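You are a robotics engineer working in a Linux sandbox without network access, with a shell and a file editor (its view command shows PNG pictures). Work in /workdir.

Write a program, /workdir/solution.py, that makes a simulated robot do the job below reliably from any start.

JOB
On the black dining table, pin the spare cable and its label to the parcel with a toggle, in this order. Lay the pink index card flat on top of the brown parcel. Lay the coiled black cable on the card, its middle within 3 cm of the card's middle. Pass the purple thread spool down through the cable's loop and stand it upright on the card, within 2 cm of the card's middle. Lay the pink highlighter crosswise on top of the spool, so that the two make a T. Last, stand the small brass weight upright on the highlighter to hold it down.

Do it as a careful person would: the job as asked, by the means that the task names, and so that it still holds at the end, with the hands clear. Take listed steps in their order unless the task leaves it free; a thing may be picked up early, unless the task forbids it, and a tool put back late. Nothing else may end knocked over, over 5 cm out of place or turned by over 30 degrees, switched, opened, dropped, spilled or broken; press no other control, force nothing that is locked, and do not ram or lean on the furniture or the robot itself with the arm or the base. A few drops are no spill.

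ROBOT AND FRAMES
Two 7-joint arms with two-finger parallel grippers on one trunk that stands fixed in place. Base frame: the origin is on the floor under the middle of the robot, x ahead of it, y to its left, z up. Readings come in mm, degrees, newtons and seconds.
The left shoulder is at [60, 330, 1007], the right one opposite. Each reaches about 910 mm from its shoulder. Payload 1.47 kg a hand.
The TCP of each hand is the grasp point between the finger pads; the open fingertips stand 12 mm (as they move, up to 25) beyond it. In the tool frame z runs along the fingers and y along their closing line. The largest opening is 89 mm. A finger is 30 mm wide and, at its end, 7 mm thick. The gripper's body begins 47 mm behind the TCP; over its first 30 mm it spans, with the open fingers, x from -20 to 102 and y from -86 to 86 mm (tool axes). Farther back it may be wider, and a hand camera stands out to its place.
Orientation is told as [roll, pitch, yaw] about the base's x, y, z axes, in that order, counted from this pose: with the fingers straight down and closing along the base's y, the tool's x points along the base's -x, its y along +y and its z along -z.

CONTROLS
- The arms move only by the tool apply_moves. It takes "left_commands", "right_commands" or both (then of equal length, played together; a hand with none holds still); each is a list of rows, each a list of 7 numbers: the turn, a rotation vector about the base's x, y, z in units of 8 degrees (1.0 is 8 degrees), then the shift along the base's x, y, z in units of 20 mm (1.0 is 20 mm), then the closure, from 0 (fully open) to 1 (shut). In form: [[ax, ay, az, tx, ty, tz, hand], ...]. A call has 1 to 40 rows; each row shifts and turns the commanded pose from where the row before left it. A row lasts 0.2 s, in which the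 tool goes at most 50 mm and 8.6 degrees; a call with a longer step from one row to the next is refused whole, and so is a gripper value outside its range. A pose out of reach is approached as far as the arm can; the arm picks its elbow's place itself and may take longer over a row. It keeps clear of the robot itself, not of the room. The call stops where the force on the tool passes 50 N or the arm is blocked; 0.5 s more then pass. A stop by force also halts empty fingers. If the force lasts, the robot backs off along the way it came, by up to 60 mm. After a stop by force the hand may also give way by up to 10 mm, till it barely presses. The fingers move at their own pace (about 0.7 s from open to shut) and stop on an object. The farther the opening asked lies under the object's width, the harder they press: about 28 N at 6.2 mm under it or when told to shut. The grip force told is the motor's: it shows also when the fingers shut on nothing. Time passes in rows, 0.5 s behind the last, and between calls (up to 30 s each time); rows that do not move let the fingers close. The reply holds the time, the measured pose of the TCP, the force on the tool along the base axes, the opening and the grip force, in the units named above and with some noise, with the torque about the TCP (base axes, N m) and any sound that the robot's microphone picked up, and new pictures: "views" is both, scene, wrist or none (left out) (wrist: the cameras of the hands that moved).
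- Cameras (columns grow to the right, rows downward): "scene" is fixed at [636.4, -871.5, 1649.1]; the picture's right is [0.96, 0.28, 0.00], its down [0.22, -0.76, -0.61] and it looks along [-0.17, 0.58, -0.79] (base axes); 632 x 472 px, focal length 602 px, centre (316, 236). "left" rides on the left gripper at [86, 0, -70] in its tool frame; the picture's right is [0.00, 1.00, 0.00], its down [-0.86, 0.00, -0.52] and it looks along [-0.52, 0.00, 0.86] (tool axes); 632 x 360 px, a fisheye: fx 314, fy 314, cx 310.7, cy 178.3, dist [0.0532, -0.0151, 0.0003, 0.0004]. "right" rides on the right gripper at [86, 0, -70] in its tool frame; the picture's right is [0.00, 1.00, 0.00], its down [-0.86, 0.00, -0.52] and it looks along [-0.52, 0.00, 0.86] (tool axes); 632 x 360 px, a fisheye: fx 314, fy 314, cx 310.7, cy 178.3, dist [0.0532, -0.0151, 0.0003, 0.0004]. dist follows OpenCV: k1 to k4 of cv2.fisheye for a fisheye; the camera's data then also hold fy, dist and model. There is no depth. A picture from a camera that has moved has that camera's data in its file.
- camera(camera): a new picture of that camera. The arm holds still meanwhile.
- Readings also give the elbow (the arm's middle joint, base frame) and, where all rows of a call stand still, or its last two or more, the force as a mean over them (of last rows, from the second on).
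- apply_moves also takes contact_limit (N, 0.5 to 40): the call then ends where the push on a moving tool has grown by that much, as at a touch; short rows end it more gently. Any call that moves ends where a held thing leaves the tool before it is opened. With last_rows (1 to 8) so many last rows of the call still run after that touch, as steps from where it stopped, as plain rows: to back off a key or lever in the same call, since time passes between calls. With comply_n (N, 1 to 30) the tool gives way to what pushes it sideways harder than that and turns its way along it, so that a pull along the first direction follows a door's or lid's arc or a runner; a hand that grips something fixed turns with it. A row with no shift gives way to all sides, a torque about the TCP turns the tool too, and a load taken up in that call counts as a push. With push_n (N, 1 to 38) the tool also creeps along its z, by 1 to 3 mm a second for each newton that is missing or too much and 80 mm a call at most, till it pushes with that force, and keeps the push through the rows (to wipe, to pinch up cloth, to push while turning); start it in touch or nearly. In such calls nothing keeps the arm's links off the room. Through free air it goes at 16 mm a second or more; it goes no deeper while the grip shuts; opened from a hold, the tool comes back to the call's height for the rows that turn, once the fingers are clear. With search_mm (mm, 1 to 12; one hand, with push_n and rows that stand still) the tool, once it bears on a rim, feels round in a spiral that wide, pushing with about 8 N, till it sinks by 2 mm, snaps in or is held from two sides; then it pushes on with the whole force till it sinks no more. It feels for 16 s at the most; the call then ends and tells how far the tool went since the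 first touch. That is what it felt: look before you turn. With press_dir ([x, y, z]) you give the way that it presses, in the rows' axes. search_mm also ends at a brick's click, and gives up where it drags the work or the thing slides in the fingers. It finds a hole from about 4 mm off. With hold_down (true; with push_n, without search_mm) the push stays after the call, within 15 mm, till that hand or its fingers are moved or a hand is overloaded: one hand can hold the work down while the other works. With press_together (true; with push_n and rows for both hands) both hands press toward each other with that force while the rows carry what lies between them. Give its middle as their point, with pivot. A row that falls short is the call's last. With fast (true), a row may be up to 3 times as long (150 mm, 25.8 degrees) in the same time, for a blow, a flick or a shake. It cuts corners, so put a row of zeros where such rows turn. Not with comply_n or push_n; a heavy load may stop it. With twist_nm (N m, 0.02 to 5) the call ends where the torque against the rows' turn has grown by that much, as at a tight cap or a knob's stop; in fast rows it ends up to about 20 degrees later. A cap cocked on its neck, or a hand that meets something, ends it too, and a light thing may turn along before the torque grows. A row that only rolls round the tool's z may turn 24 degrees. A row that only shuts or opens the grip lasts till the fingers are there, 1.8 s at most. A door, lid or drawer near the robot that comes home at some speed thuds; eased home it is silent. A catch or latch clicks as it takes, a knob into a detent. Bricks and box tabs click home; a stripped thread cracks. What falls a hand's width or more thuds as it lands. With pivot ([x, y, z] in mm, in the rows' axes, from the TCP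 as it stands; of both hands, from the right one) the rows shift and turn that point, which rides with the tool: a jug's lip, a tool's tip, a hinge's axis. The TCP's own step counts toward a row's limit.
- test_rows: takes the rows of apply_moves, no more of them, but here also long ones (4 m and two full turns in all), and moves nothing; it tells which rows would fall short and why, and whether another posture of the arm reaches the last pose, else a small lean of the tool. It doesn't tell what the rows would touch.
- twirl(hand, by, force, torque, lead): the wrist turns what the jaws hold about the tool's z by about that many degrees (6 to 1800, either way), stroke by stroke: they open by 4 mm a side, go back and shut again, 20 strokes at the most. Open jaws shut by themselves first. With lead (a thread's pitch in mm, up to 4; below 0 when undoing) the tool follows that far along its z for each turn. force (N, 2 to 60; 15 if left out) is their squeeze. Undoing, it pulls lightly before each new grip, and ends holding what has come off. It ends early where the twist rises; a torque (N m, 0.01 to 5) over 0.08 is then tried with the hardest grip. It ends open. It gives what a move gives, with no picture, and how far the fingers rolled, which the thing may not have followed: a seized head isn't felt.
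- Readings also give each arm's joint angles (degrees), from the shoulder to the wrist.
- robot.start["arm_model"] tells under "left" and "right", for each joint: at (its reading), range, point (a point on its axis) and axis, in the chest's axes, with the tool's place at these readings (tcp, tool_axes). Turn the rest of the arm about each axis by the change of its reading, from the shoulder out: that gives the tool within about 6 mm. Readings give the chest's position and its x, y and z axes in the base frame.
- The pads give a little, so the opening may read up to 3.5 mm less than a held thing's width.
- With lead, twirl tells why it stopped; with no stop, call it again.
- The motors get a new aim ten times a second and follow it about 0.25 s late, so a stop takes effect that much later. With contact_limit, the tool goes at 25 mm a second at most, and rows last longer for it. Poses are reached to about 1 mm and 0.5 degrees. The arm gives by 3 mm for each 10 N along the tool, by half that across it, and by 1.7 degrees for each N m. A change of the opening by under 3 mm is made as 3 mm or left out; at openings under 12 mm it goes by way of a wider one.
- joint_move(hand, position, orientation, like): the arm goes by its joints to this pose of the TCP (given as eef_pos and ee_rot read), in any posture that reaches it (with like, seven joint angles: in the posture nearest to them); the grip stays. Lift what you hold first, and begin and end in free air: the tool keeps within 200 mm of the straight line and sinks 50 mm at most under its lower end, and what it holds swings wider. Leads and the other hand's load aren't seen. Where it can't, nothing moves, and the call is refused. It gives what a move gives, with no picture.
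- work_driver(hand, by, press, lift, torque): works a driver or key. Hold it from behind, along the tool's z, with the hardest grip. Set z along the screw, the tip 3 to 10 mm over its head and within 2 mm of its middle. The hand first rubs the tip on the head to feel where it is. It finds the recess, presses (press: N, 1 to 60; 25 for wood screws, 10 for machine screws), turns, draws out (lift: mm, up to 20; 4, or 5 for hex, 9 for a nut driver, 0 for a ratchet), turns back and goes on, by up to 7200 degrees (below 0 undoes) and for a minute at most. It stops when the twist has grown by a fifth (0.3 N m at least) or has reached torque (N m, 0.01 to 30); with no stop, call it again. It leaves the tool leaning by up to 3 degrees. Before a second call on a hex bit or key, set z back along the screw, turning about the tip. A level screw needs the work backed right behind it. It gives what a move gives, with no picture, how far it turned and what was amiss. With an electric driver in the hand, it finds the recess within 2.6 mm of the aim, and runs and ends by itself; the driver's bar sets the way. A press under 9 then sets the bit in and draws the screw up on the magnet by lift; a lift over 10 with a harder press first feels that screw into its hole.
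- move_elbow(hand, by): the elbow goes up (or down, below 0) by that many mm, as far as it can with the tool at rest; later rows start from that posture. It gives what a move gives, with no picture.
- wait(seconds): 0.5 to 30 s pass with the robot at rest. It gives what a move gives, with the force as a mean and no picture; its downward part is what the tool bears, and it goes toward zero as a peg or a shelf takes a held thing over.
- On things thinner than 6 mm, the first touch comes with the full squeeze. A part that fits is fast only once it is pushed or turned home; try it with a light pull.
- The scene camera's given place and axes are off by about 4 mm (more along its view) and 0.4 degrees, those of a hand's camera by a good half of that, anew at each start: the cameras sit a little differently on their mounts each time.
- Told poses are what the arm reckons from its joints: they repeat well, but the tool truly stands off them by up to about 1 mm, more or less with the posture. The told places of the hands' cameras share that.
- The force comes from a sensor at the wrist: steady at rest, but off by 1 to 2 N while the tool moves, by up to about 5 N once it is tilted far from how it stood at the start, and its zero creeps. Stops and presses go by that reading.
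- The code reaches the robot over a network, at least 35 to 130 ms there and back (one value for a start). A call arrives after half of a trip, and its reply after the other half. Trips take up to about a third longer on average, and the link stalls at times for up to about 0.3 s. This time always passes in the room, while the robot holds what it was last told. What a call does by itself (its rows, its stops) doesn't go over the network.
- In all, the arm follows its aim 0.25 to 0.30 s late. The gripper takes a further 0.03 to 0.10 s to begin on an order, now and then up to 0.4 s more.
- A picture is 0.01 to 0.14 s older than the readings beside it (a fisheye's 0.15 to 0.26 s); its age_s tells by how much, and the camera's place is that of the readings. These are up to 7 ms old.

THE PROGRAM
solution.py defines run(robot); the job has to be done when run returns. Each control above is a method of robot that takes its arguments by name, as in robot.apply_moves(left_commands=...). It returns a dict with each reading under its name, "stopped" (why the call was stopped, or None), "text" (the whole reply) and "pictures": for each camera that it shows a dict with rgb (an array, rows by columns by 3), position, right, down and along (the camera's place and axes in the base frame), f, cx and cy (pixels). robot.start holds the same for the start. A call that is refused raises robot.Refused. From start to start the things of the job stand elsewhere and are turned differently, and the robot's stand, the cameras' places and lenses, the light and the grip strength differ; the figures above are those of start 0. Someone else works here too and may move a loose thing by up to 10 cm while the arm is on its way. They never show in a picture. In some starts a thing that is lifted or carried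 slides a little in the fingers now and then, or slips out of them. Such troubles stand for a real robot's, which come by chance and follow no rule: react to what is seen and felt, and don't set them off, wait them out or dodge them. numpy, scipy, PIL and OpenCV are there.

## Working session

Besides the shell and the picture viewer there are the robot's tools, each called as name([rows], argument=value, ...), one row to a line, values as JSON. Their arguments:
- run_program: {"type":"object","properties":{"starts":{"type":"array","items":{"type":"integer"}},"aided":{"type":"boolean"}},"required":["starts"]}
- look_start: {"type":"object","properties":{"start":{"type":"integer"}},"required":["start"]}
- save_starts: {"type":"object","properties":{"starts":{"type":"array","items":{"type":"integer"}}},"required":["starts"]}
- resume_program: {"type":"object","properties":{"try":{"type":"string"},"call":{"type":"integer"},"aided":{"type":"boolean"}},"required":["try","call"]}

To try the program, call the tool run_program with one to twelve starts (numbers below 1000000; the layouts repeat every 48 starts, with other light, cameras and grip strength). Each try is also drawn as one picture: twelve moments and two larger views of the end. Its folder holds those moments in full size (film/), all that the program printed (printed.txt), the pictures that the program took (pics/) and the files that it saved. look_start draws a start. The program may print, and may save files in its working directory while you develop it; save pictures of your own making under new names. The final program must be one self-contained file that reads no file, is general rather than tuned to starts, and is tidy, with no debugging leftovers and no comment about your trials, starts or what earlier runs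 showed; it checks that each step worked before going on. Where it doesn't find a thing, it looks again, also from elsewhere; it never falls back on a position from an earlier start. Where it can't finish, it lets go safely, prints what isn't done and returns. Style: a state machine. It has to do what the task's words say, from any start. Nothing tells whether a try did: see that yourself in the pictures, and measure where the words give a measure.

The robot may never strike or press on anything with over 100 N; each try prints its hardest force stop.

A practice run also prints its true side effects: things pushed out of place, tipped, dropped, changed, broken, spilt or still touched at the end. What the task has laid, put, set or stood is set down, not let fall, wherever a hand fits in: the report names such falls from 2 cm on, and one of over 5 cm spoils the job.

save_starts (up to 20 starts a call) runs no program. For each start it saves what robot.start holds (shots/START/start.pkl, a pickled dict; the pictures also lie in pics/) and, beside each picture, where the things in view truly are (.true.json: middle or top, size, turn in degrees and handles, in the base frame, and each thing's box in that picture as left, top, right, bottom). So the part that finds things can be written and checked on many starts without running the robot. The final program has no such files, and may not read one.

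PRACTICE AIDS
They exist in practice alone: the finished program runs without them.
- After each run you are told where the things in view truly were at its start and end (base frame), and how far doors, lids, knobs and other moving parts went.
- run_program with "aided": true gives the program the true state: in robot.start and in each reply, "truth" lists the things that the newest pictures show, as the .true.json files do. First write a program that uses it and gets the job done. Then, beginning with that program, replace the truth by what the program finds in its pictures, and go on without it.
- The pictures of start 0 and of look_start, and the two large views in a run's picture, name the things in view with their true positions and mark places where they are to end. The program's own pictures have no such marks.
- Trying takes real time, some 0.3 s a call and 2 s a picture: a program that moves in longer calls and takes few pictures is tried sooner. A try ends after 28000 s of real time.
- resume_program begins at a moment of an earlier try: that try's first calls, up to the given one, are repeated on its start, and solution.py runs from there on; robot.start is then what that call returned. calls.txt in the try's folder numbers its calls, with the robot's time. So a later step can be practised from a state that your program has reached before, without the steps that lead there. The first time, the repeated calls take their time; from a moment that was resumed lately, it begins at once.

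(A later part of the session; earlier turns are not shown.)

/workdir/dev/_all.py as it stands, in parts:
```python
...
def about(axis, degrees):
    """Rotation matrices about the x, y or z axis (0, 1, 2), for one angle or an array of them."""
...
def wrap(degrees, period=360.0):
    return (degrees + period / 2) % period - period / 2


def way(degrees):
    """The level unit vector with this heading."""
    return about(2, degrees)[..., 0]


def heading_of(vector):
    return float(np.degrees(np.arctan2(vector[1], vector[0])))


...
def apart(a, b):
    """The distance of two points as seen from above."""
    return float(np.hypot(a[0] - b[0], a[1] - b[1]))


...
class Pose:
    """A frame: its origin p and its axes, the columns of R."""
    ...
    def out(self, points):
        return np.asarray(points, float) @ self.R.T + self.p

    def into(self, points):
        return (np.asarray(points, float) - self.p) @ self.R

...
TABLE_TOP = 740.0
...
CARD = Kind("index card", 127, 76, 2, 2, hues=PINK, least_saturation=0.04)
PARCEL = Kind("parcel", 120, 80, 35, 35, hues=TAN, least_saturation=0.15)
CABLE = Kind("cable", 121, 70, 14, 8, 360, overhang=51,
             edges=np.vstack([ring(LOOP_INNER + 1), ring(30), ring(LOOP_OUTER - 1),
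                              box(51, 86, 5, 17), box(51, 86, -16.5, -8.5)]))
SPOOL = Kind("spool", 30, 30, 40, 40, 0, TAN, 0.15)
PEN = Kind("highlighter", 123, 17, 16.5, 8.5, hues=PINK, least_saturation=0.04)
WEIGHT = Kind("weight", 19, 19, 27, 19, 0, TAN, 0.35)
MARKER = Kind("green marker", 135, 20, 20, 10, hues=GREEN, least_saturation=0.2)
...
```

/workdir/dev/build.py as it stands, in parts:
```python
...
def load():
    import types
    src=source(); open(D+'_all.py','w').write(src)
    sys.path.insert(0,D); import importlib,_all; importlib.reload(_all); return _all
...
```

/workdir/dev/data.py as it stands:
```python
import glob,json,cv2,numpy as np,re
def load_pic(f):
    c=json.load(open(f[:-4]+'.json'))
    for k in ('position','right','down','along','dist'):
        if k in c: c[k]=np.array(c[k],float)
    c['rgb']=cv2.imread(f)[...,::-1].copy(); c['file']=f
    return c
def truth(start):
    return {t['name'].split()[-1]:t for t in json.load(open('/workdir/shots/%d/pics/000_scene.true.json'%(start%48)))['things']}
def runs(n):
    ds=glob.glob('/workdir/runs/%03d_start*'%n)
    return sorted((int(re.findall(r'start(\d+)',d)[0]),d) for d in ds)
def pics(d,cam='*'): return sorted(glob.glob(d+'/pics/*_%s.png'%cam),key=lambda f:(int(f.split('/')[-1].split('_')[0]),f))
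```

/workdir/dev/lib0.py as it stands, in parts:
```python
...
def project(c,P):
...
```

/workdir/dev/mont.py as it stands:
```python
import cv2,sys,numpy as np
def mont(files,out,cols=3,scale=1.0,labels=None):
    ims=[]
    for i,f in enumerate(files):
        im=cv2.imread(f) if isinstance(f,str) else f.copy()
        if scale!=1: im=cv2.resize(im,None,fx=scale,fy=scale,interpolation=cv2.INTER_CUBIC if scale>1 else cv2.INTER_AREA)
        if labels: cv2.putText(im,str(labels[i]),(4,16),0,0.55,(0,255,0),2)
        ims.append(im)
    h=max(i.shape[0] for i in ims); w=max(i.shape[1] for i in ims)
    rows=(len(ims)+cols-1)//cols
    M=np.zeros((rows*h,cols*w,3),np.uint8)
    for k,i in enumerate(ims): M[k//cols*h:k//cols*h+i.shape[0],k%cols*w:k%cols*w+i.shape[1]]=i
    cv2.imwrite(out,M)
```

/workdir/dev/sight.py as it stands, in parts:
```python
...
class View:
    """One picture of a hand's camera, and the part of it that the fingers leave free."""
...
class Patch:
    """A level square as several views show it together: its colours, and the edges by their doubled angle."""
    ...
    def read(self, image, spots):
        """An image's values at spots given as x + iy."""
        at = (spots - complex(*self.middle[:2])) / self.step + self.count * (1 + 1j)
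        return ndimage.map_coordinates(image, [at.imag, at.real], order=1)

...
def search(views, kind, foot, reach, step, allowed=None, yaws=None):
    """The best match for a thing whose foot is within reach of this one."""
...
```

View /workdir/view/a.png

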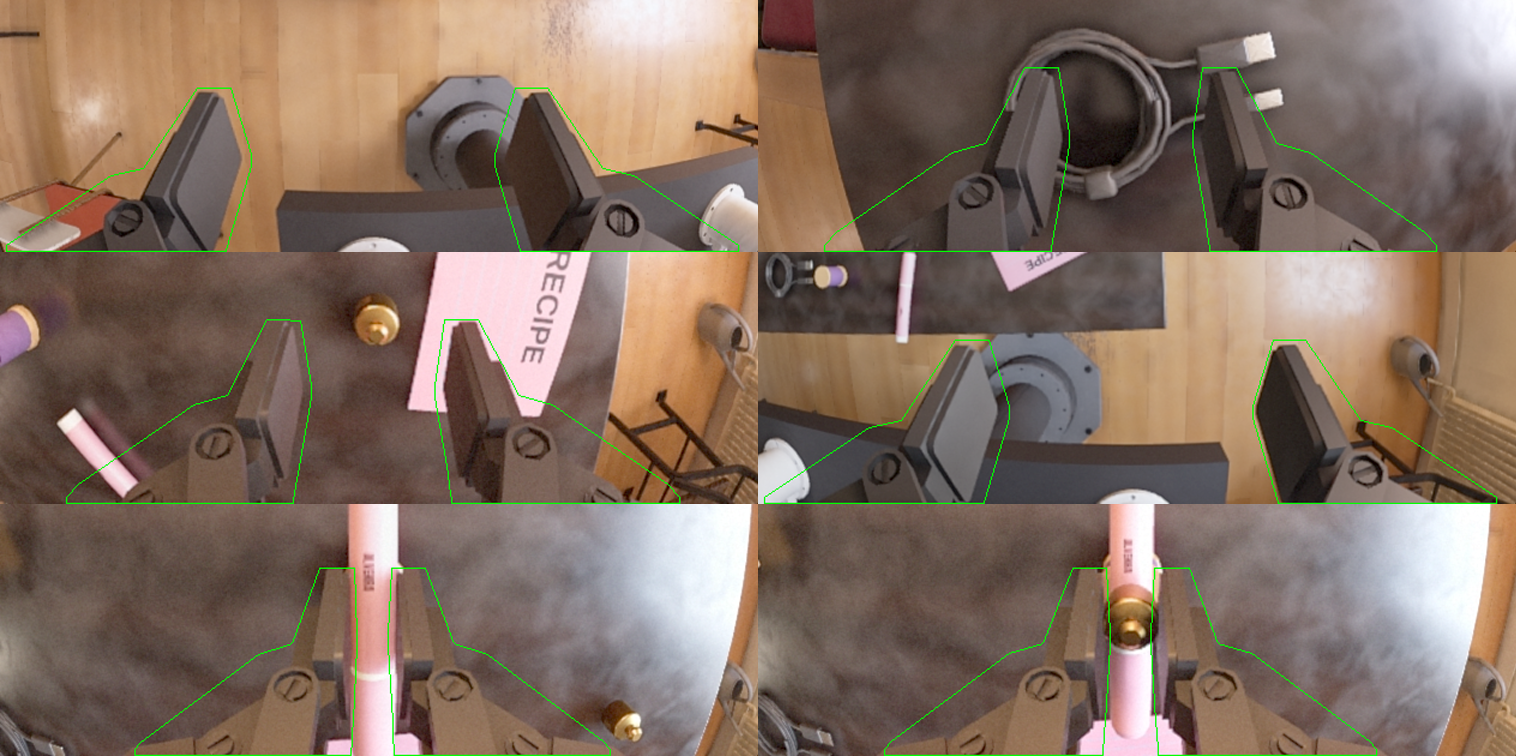

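```bash
cd /workdir && cat >> dev/sight.py <<'E'


def rim_line(patch, start, outward, length, span):
    """The table's rim as a point and an outward heading: the line, `span` about this one, with wood floor beyond it."""
    red, _, blue = cv2.split(patch.rgb)
    warmth = (red - blue) / (red + blue + 40)
    shifts, turns = np.arange(-span[0], span[0], patch.step / 2), np.arange(-span[1], span[1] + 0.1, 0.25)
    normal = np.exp(1j * np.radians(outward + turns))[:, None, None]
    line = complex(*start[:2]) + normal * (shifts[:, None] + 1j * np.arange(-length / 2, length / 2, 4.0))
    step_up = patch.read(warmth, line + 3 * patch.step * normal) - patch.read(warmth, line - 3 * patch.step * normal)
    edge = (patch.read(patch.strength, line) / -normal ** 2).real
    score = np.clip(step_up, -0.2, 0.2).mean(-1) * np.maximum(edge.mean(-1), 0)
    i, j = np.unravel_index(score.argmax(), score.shape)
    return np.asarray(start) + way(outward + turns[i]) * shifts[j], outward + turns[i], score[i, j]


class Table:
    """The table's top, by its near, right and left rims; each rim is a frame with x pointing off the table."""

    def __init__(self, views):
        patch = Patch(views, [420, 0, TABLE_TOP], 750, 2.5)
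        point, outward, *scores = rim_line(patch, [420, 0, TABLE_TOP], 180, 500, (230, 12))
        self.rims = [Pose(point, about(2, outward))]
        for side in (1, -1):
            start = self.rims[0].out([-70, side * 470, 0])
            point, _, score = rim_line(patch, start, outward + side * 90, 110, (220, 0))
            self.rims.append(Pose(point, about(2, outward + side * 90)))
            scores.append(score)
        self.match = min(scores)

    def clearance(self, points):
        """How far points are beyond the rim, below zero over the table."""
        beyond = np.stack([rim.into(points)[..., 0] for rim in self.rims])
        return np.linalg.norm(np.maximum(beyond, 0), axis=0) + np.minimum(beyond.max(0), 0)

    def depth(self, points):
        """How far points are behind the near rim."""
        return -self.rims[0].into(points)[..., 0]
E
cat > dev/t_survey.py <<'E'
import sys,time; sys.path.insert(0,'/workdir/dev')
from data import *; from mont import *; import build; S=build.load()
from _all import *
K={'parcel':PARCEL,'card':CARD,'pen':MARKER,'highlighter':PEN,'cable':CABLE,'spool':SPOOL,'weight':WEIGHT}
def tp(t,k):
    p=np.array(t[k]['centre'],float)
    if k=='cable': p=p-about(2,t[k]['yaw'])@[19.5,-2.5,0]
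    p[2]=740; return p
if __name__=='__main__':
  ims=[]
  for s,d in runs(11):
    t=truth(s); views=[View(load_pic(x),89) for x in pics(d)[3:7]]
    t0=time.time(); T=Table(views); txt=''
    found={}
    for k,kind in K.items():
        def allowed(g):
            ok=(T.clearance(g)<0)&(T.depth(g)<660)
            for o in found.values(): ok&=o.clearance(g)>kind.width/2-3
            return ok
        mid=(T.rims[1].p+T.rims[2].p)/2-T.rims[0].R[:,0]*250
        th=search(views,kind,mid,560,2.5,allowed)
        second=search(views,kind,mid,560,2.5,lambda g:allowed(g)&(th.clearance(g)>kind.width/2+10))
        found[k]=th
        e=apart(th.p,tp(t,k)) if k in t else -1
        txt+=' %s %.0f/%.0f %.2f|%.2f'%(k[:4],e,wrap(th.yaw-t[k]['yaw'],kind.period) if kind.period and k in t else 0,th.match,second.match)
    print(s,'%.0fs'%(time.time()-t0),'tab %.0f %.0f %.0f %.1f m%.1f'%(T.rims[0].p[0],T.rims[1].p[1],T.rims[2].p[1],wrap(heading_of(T.rims[0].R[:,0])-180),T.match),txt)
    P=Patch(views,[620,0,740],620,2.5); im=np.ascontiguousarray(P.rgb[...,::-1]).astype(np.uint8)
    cv2.drawContours(im,cv2.findContours((T.clearance(P.grid)<0).astype(np.uint8),1,1)[0],-1,(0,255,0))
    for o in found.values(): cv2.drawContours(im,cv2.findContours((o.clearance(P.grid)<4).astype(np.uint8),1,1)[0],-1,(255,255,0))
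    ims.append(np.ascontiguousarray(im.transpose(1,0,2)[::-1,::-1][60:420]))
  mont(ims,'/workdir/view/a.png',4,.95)
E
python3 dev/t_survey.py
```

```text
0 25s tab 484 -519 377 2.0 m2.4  parc 7/0 0.71|0.29 card 6/-0 0.87|0.36 pen -1/0 0.66|0.20 high 5/0 0.85|0.54 cabl 3/-1 0.51|0.26 spoo 5/0 0.78|0.41 weig 5/0 0.64|0.28
2 24s tab 340 -366 532 2.5 m0.8  parc 5/-0 0.66|0.27 card 4/0 0.88|0.34 pen 2/1 0.73|0.21 high 1/1 0.84|0.45 cabl 4/0 0.51|0.27 spoo 5/0 0.79|0.28 weig 4/0 0.41|0.29
4 24s tab 479 -521 380 2.2 m2.4  parc 3/0 0.61|0.31 card 2/1 0.81|0.26 pen -1/0 0.57|0.12 high 4/0 0.79|0.48 cabl 4/-6 0.44|0.25 spoo 2/0 0.60|0.32 weig 3/0 0.52|0.30
10 24s tab 436 -516 378 2.5 m2.8  parc 7/-0 0.79|0.28 card 6/-0 0.85|0.40 pen -1/0 0.70|0.19 high 7/0 0.82|0.50 cabl 3/1 0.47|0.25 spoo 5/0 0.81|0.34 weig 5/0 0.62|0.29
13 24s tab 385 -517 376 2.0 m2.6  parc 4/1 0.73|0.28 card 3/0 0.82|0.42 pen -1/0 0.69|0.20 high 3/-1 0.83|0.48 cabl 3/-1 0.51|0.24 spoo 2/0 0.75|0.35 weig 2/0 0.51|0.34
15 25s tab 241 -366 531 1.5 m0.1  parc 1/-0 0.77|0.29 card 2/0 0.86|0.31 pen 1/-0 0.75|0.23 high 4/1 0.82|0.46 cabl 2/-0 0.46|0.24 spoo 3/0 0.80|0.35 weig 0/0 0.50|0.32
24 25s tab 385 -472 427 2.0 m4.0  parc 0/0 0.77|0.36 card 0/1 0.79|0.27 pen -1/0 0.74|0.25 high 2/-1 0.87|0.56 cabl 3/0 0.52|0.26 spoo 0/0 0.76|0.29 weig 1/0 0.49|0.31
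28 24s tab 386 -470 426 2.5 m1.4  parc 8/1 0.71|0.25 card 5/-0 0.86|0.32 pen -1/0 0.68|0.09 high 4/0 0.78|0.52 cabl 4/-1 0.49|0.24 spoo 3/0 0.73|0.37 weig 143/0 0.41|0.31
31 25s tab 389 -472 426 1.8 m1.3  parc 6/1 0.80|0.36 card 3/-0 0.88|0.25 pen -1/0 0.74|0.21 high 5/-0 0.83|0.56 cabl 4/-0 0.55|0.27 spoo 4/0 0.80|0.37 weig 5/0 0.51|0.31
34 23s tab 435 -468 427 2.2 m3.2  parc 3/2 0.83|0.26 card 5/-0 0.83|0.26 pen -1/0 0.68|0.14 high 3/1 0.80|0.64 cabl 4/1 0.42|0.24 spoo 3/0 0.79|0.28 weig 269/0 0.31|0.30
47 24s tab 484 -518 378 1.2 m2.3  parc 9/0 0.67|0.31 card 2/-0 0.88|0.39 pen -1/0 0.58|0.17 high 6/0 0.80|0.50 cabl 3/-0 0.45|0.24 spoo 2/0 0.67|0.34 weig 239/0 0.34|0.30
57 23s tab 487 -416 475 1.8 m2.4  parc 12/-0 0.73|0.31 card 10/1 0.78|0.39 pen -1/0 0.66|0.16 high 5/1 0.74|0.42 cabl 7/-1 0.50|0.26 spoo 10/0 0.74|0.38 weig 9/0 0.41|0.34
```

View /workdir/view/a.png

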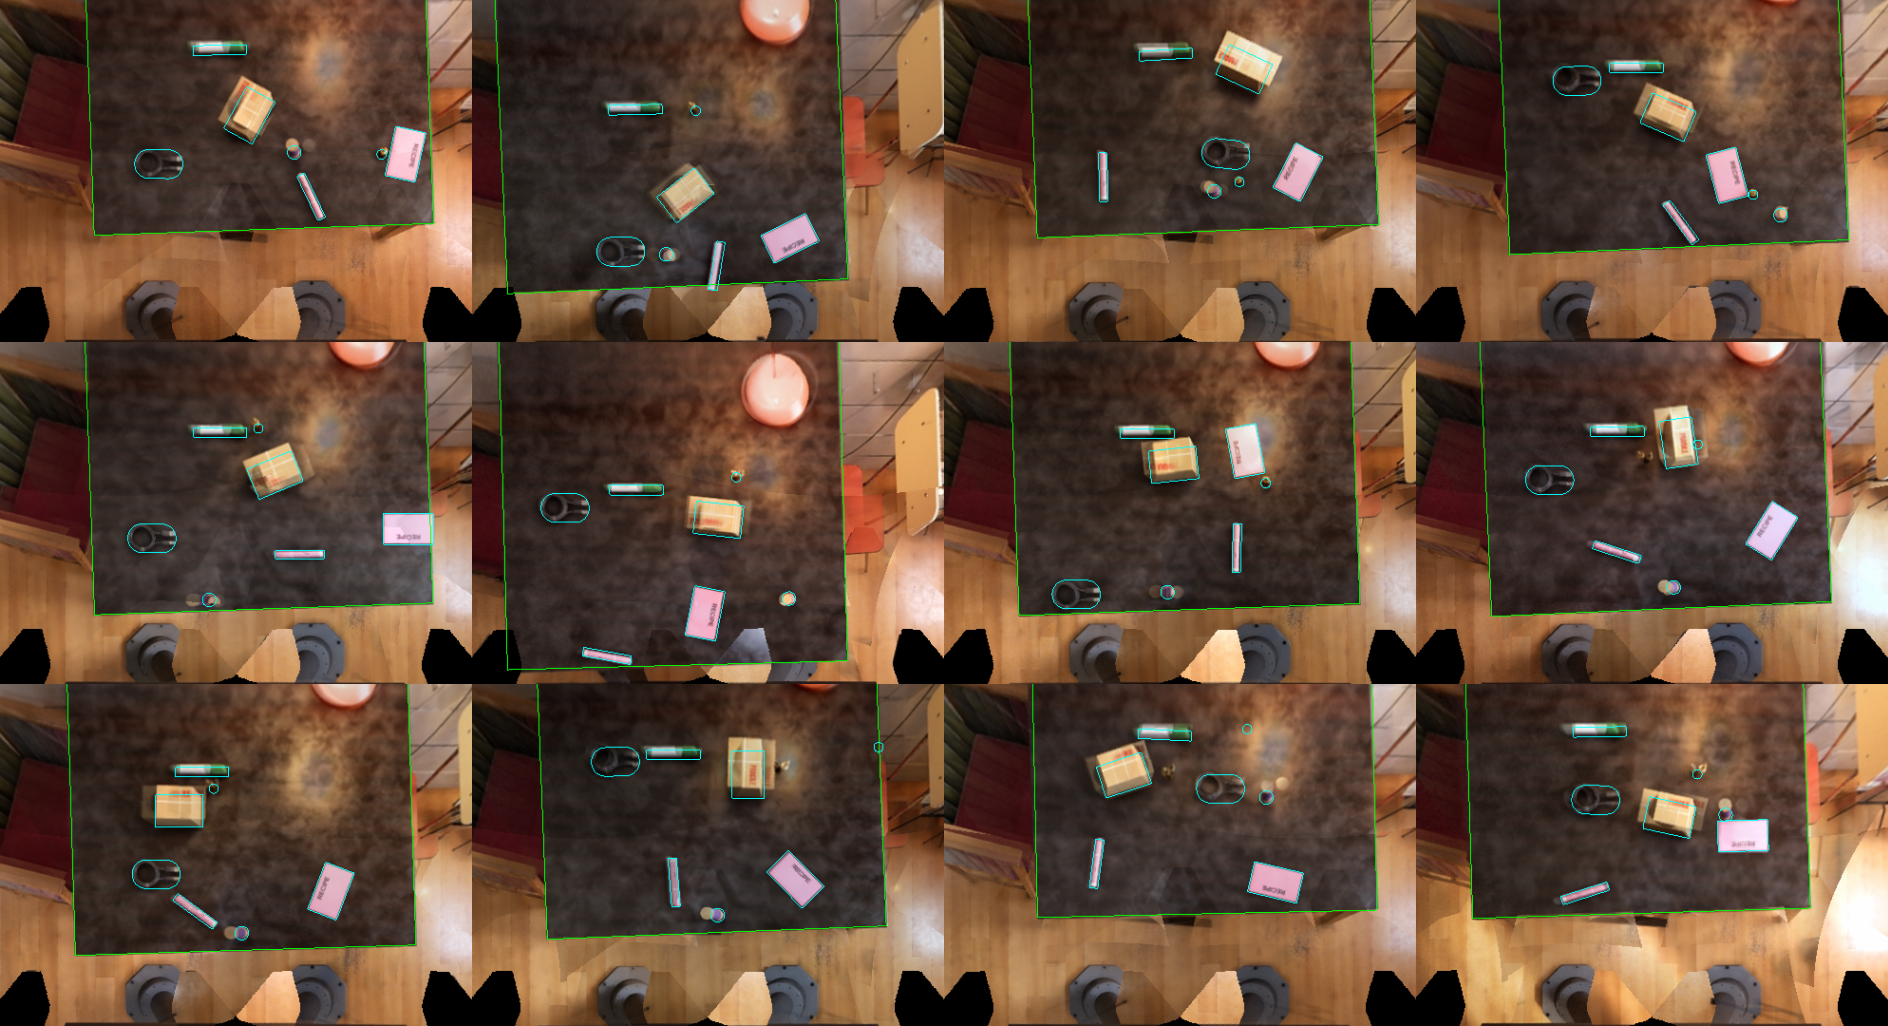

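```bash
cd /workdir && python3 - <<'E'
import sys; sys.path.insert(0,'/workdir/dev')
from mont import *
import glob
f=['runs/011_start15/pics/000_right.png','runs/011_start15/pics/011_right.png','runs/011_start0/pics/000_right.png','runs/011_start0/pics/005_right.png','runs/011_start15/pics/007_left.png','runs/011_start2/pics/005_right.png']
mont(f,'/workdir/view/a.png',3,1)
E
ls runs/008_start3 runs/008_start3/film
```

```text
runs/008_start3:
calls.txt
film
film.png
pics
printed.txt
solution.py

runs/008_start3/film:
00_0s.png
01_6s.png
02_12s.png
03_12s.png
04_21s.png
05_27s.png
06_33s.png
07_40s.png
08_46s.png
09_46s.png
10_50s.png
11_50s.png
```

View /workdir/view/a.png

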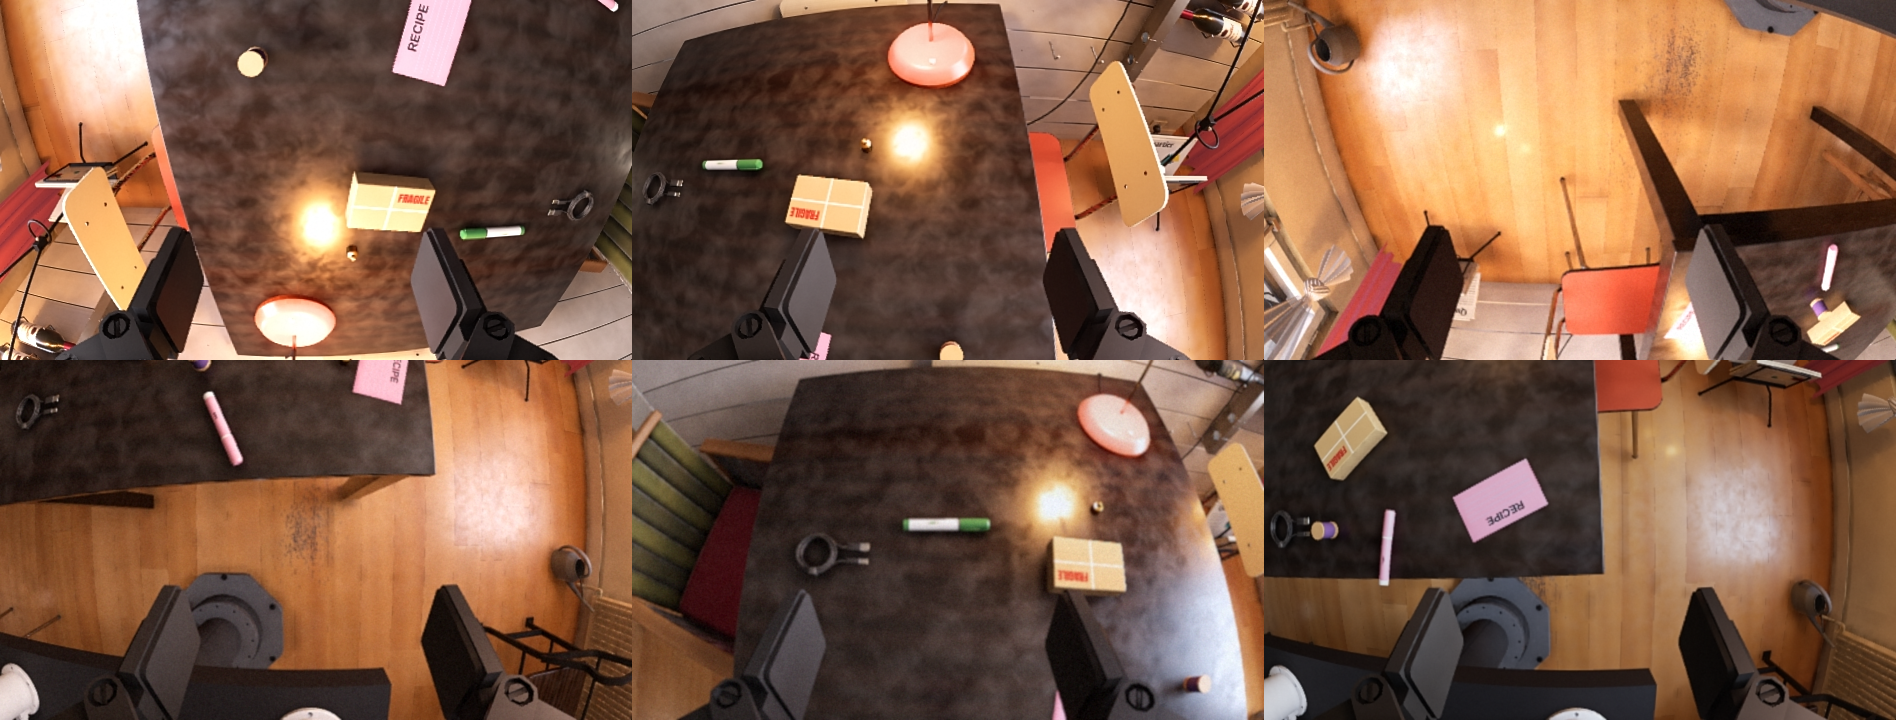

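```bash
cd /workdir && python3 - <<'E'
import sys; sys.path.insert(0,'/workdir/dev')
from data import *; from mont import *
from lib0 import project
# which pictures see the spot behind/right of the robot
best=[]
for s in range(48):
    for cam in ('scene','right'):
        c=load_pic(f'/workdir/shots/{s}/pics/000_{cam}.png')
        uv=project(c,np.array([[100,-900,300.],[100,-900,800.]]))
        if (uv[:,0]>20).all() and (uv[:,0]<610).all() and (uv[:,1]>20).all() and (uv[:,1]<c['rgb'].shape[0]-20).all(): best.append((s,cam,c))
print([(s,cam) for s,cam,_ in best])
mont([c['rgb'][...,::-1] for _,_,c in best[:6]],'view/a.png',3,1,[f"{s} {cam} {c['position'].round()}" for s,cam,c in best[:6]])
E
```

```text
[(2, 'scene'), (4, 'scene'), (10, 'scene'), (11, 'scene'), (17, 'scene'), (24, 'scene'), (28, 'scene'), (31, 'scene'), (38, 'scene'), (39, 'scene'), (42, 'scene'), (44, 'scene')]
```

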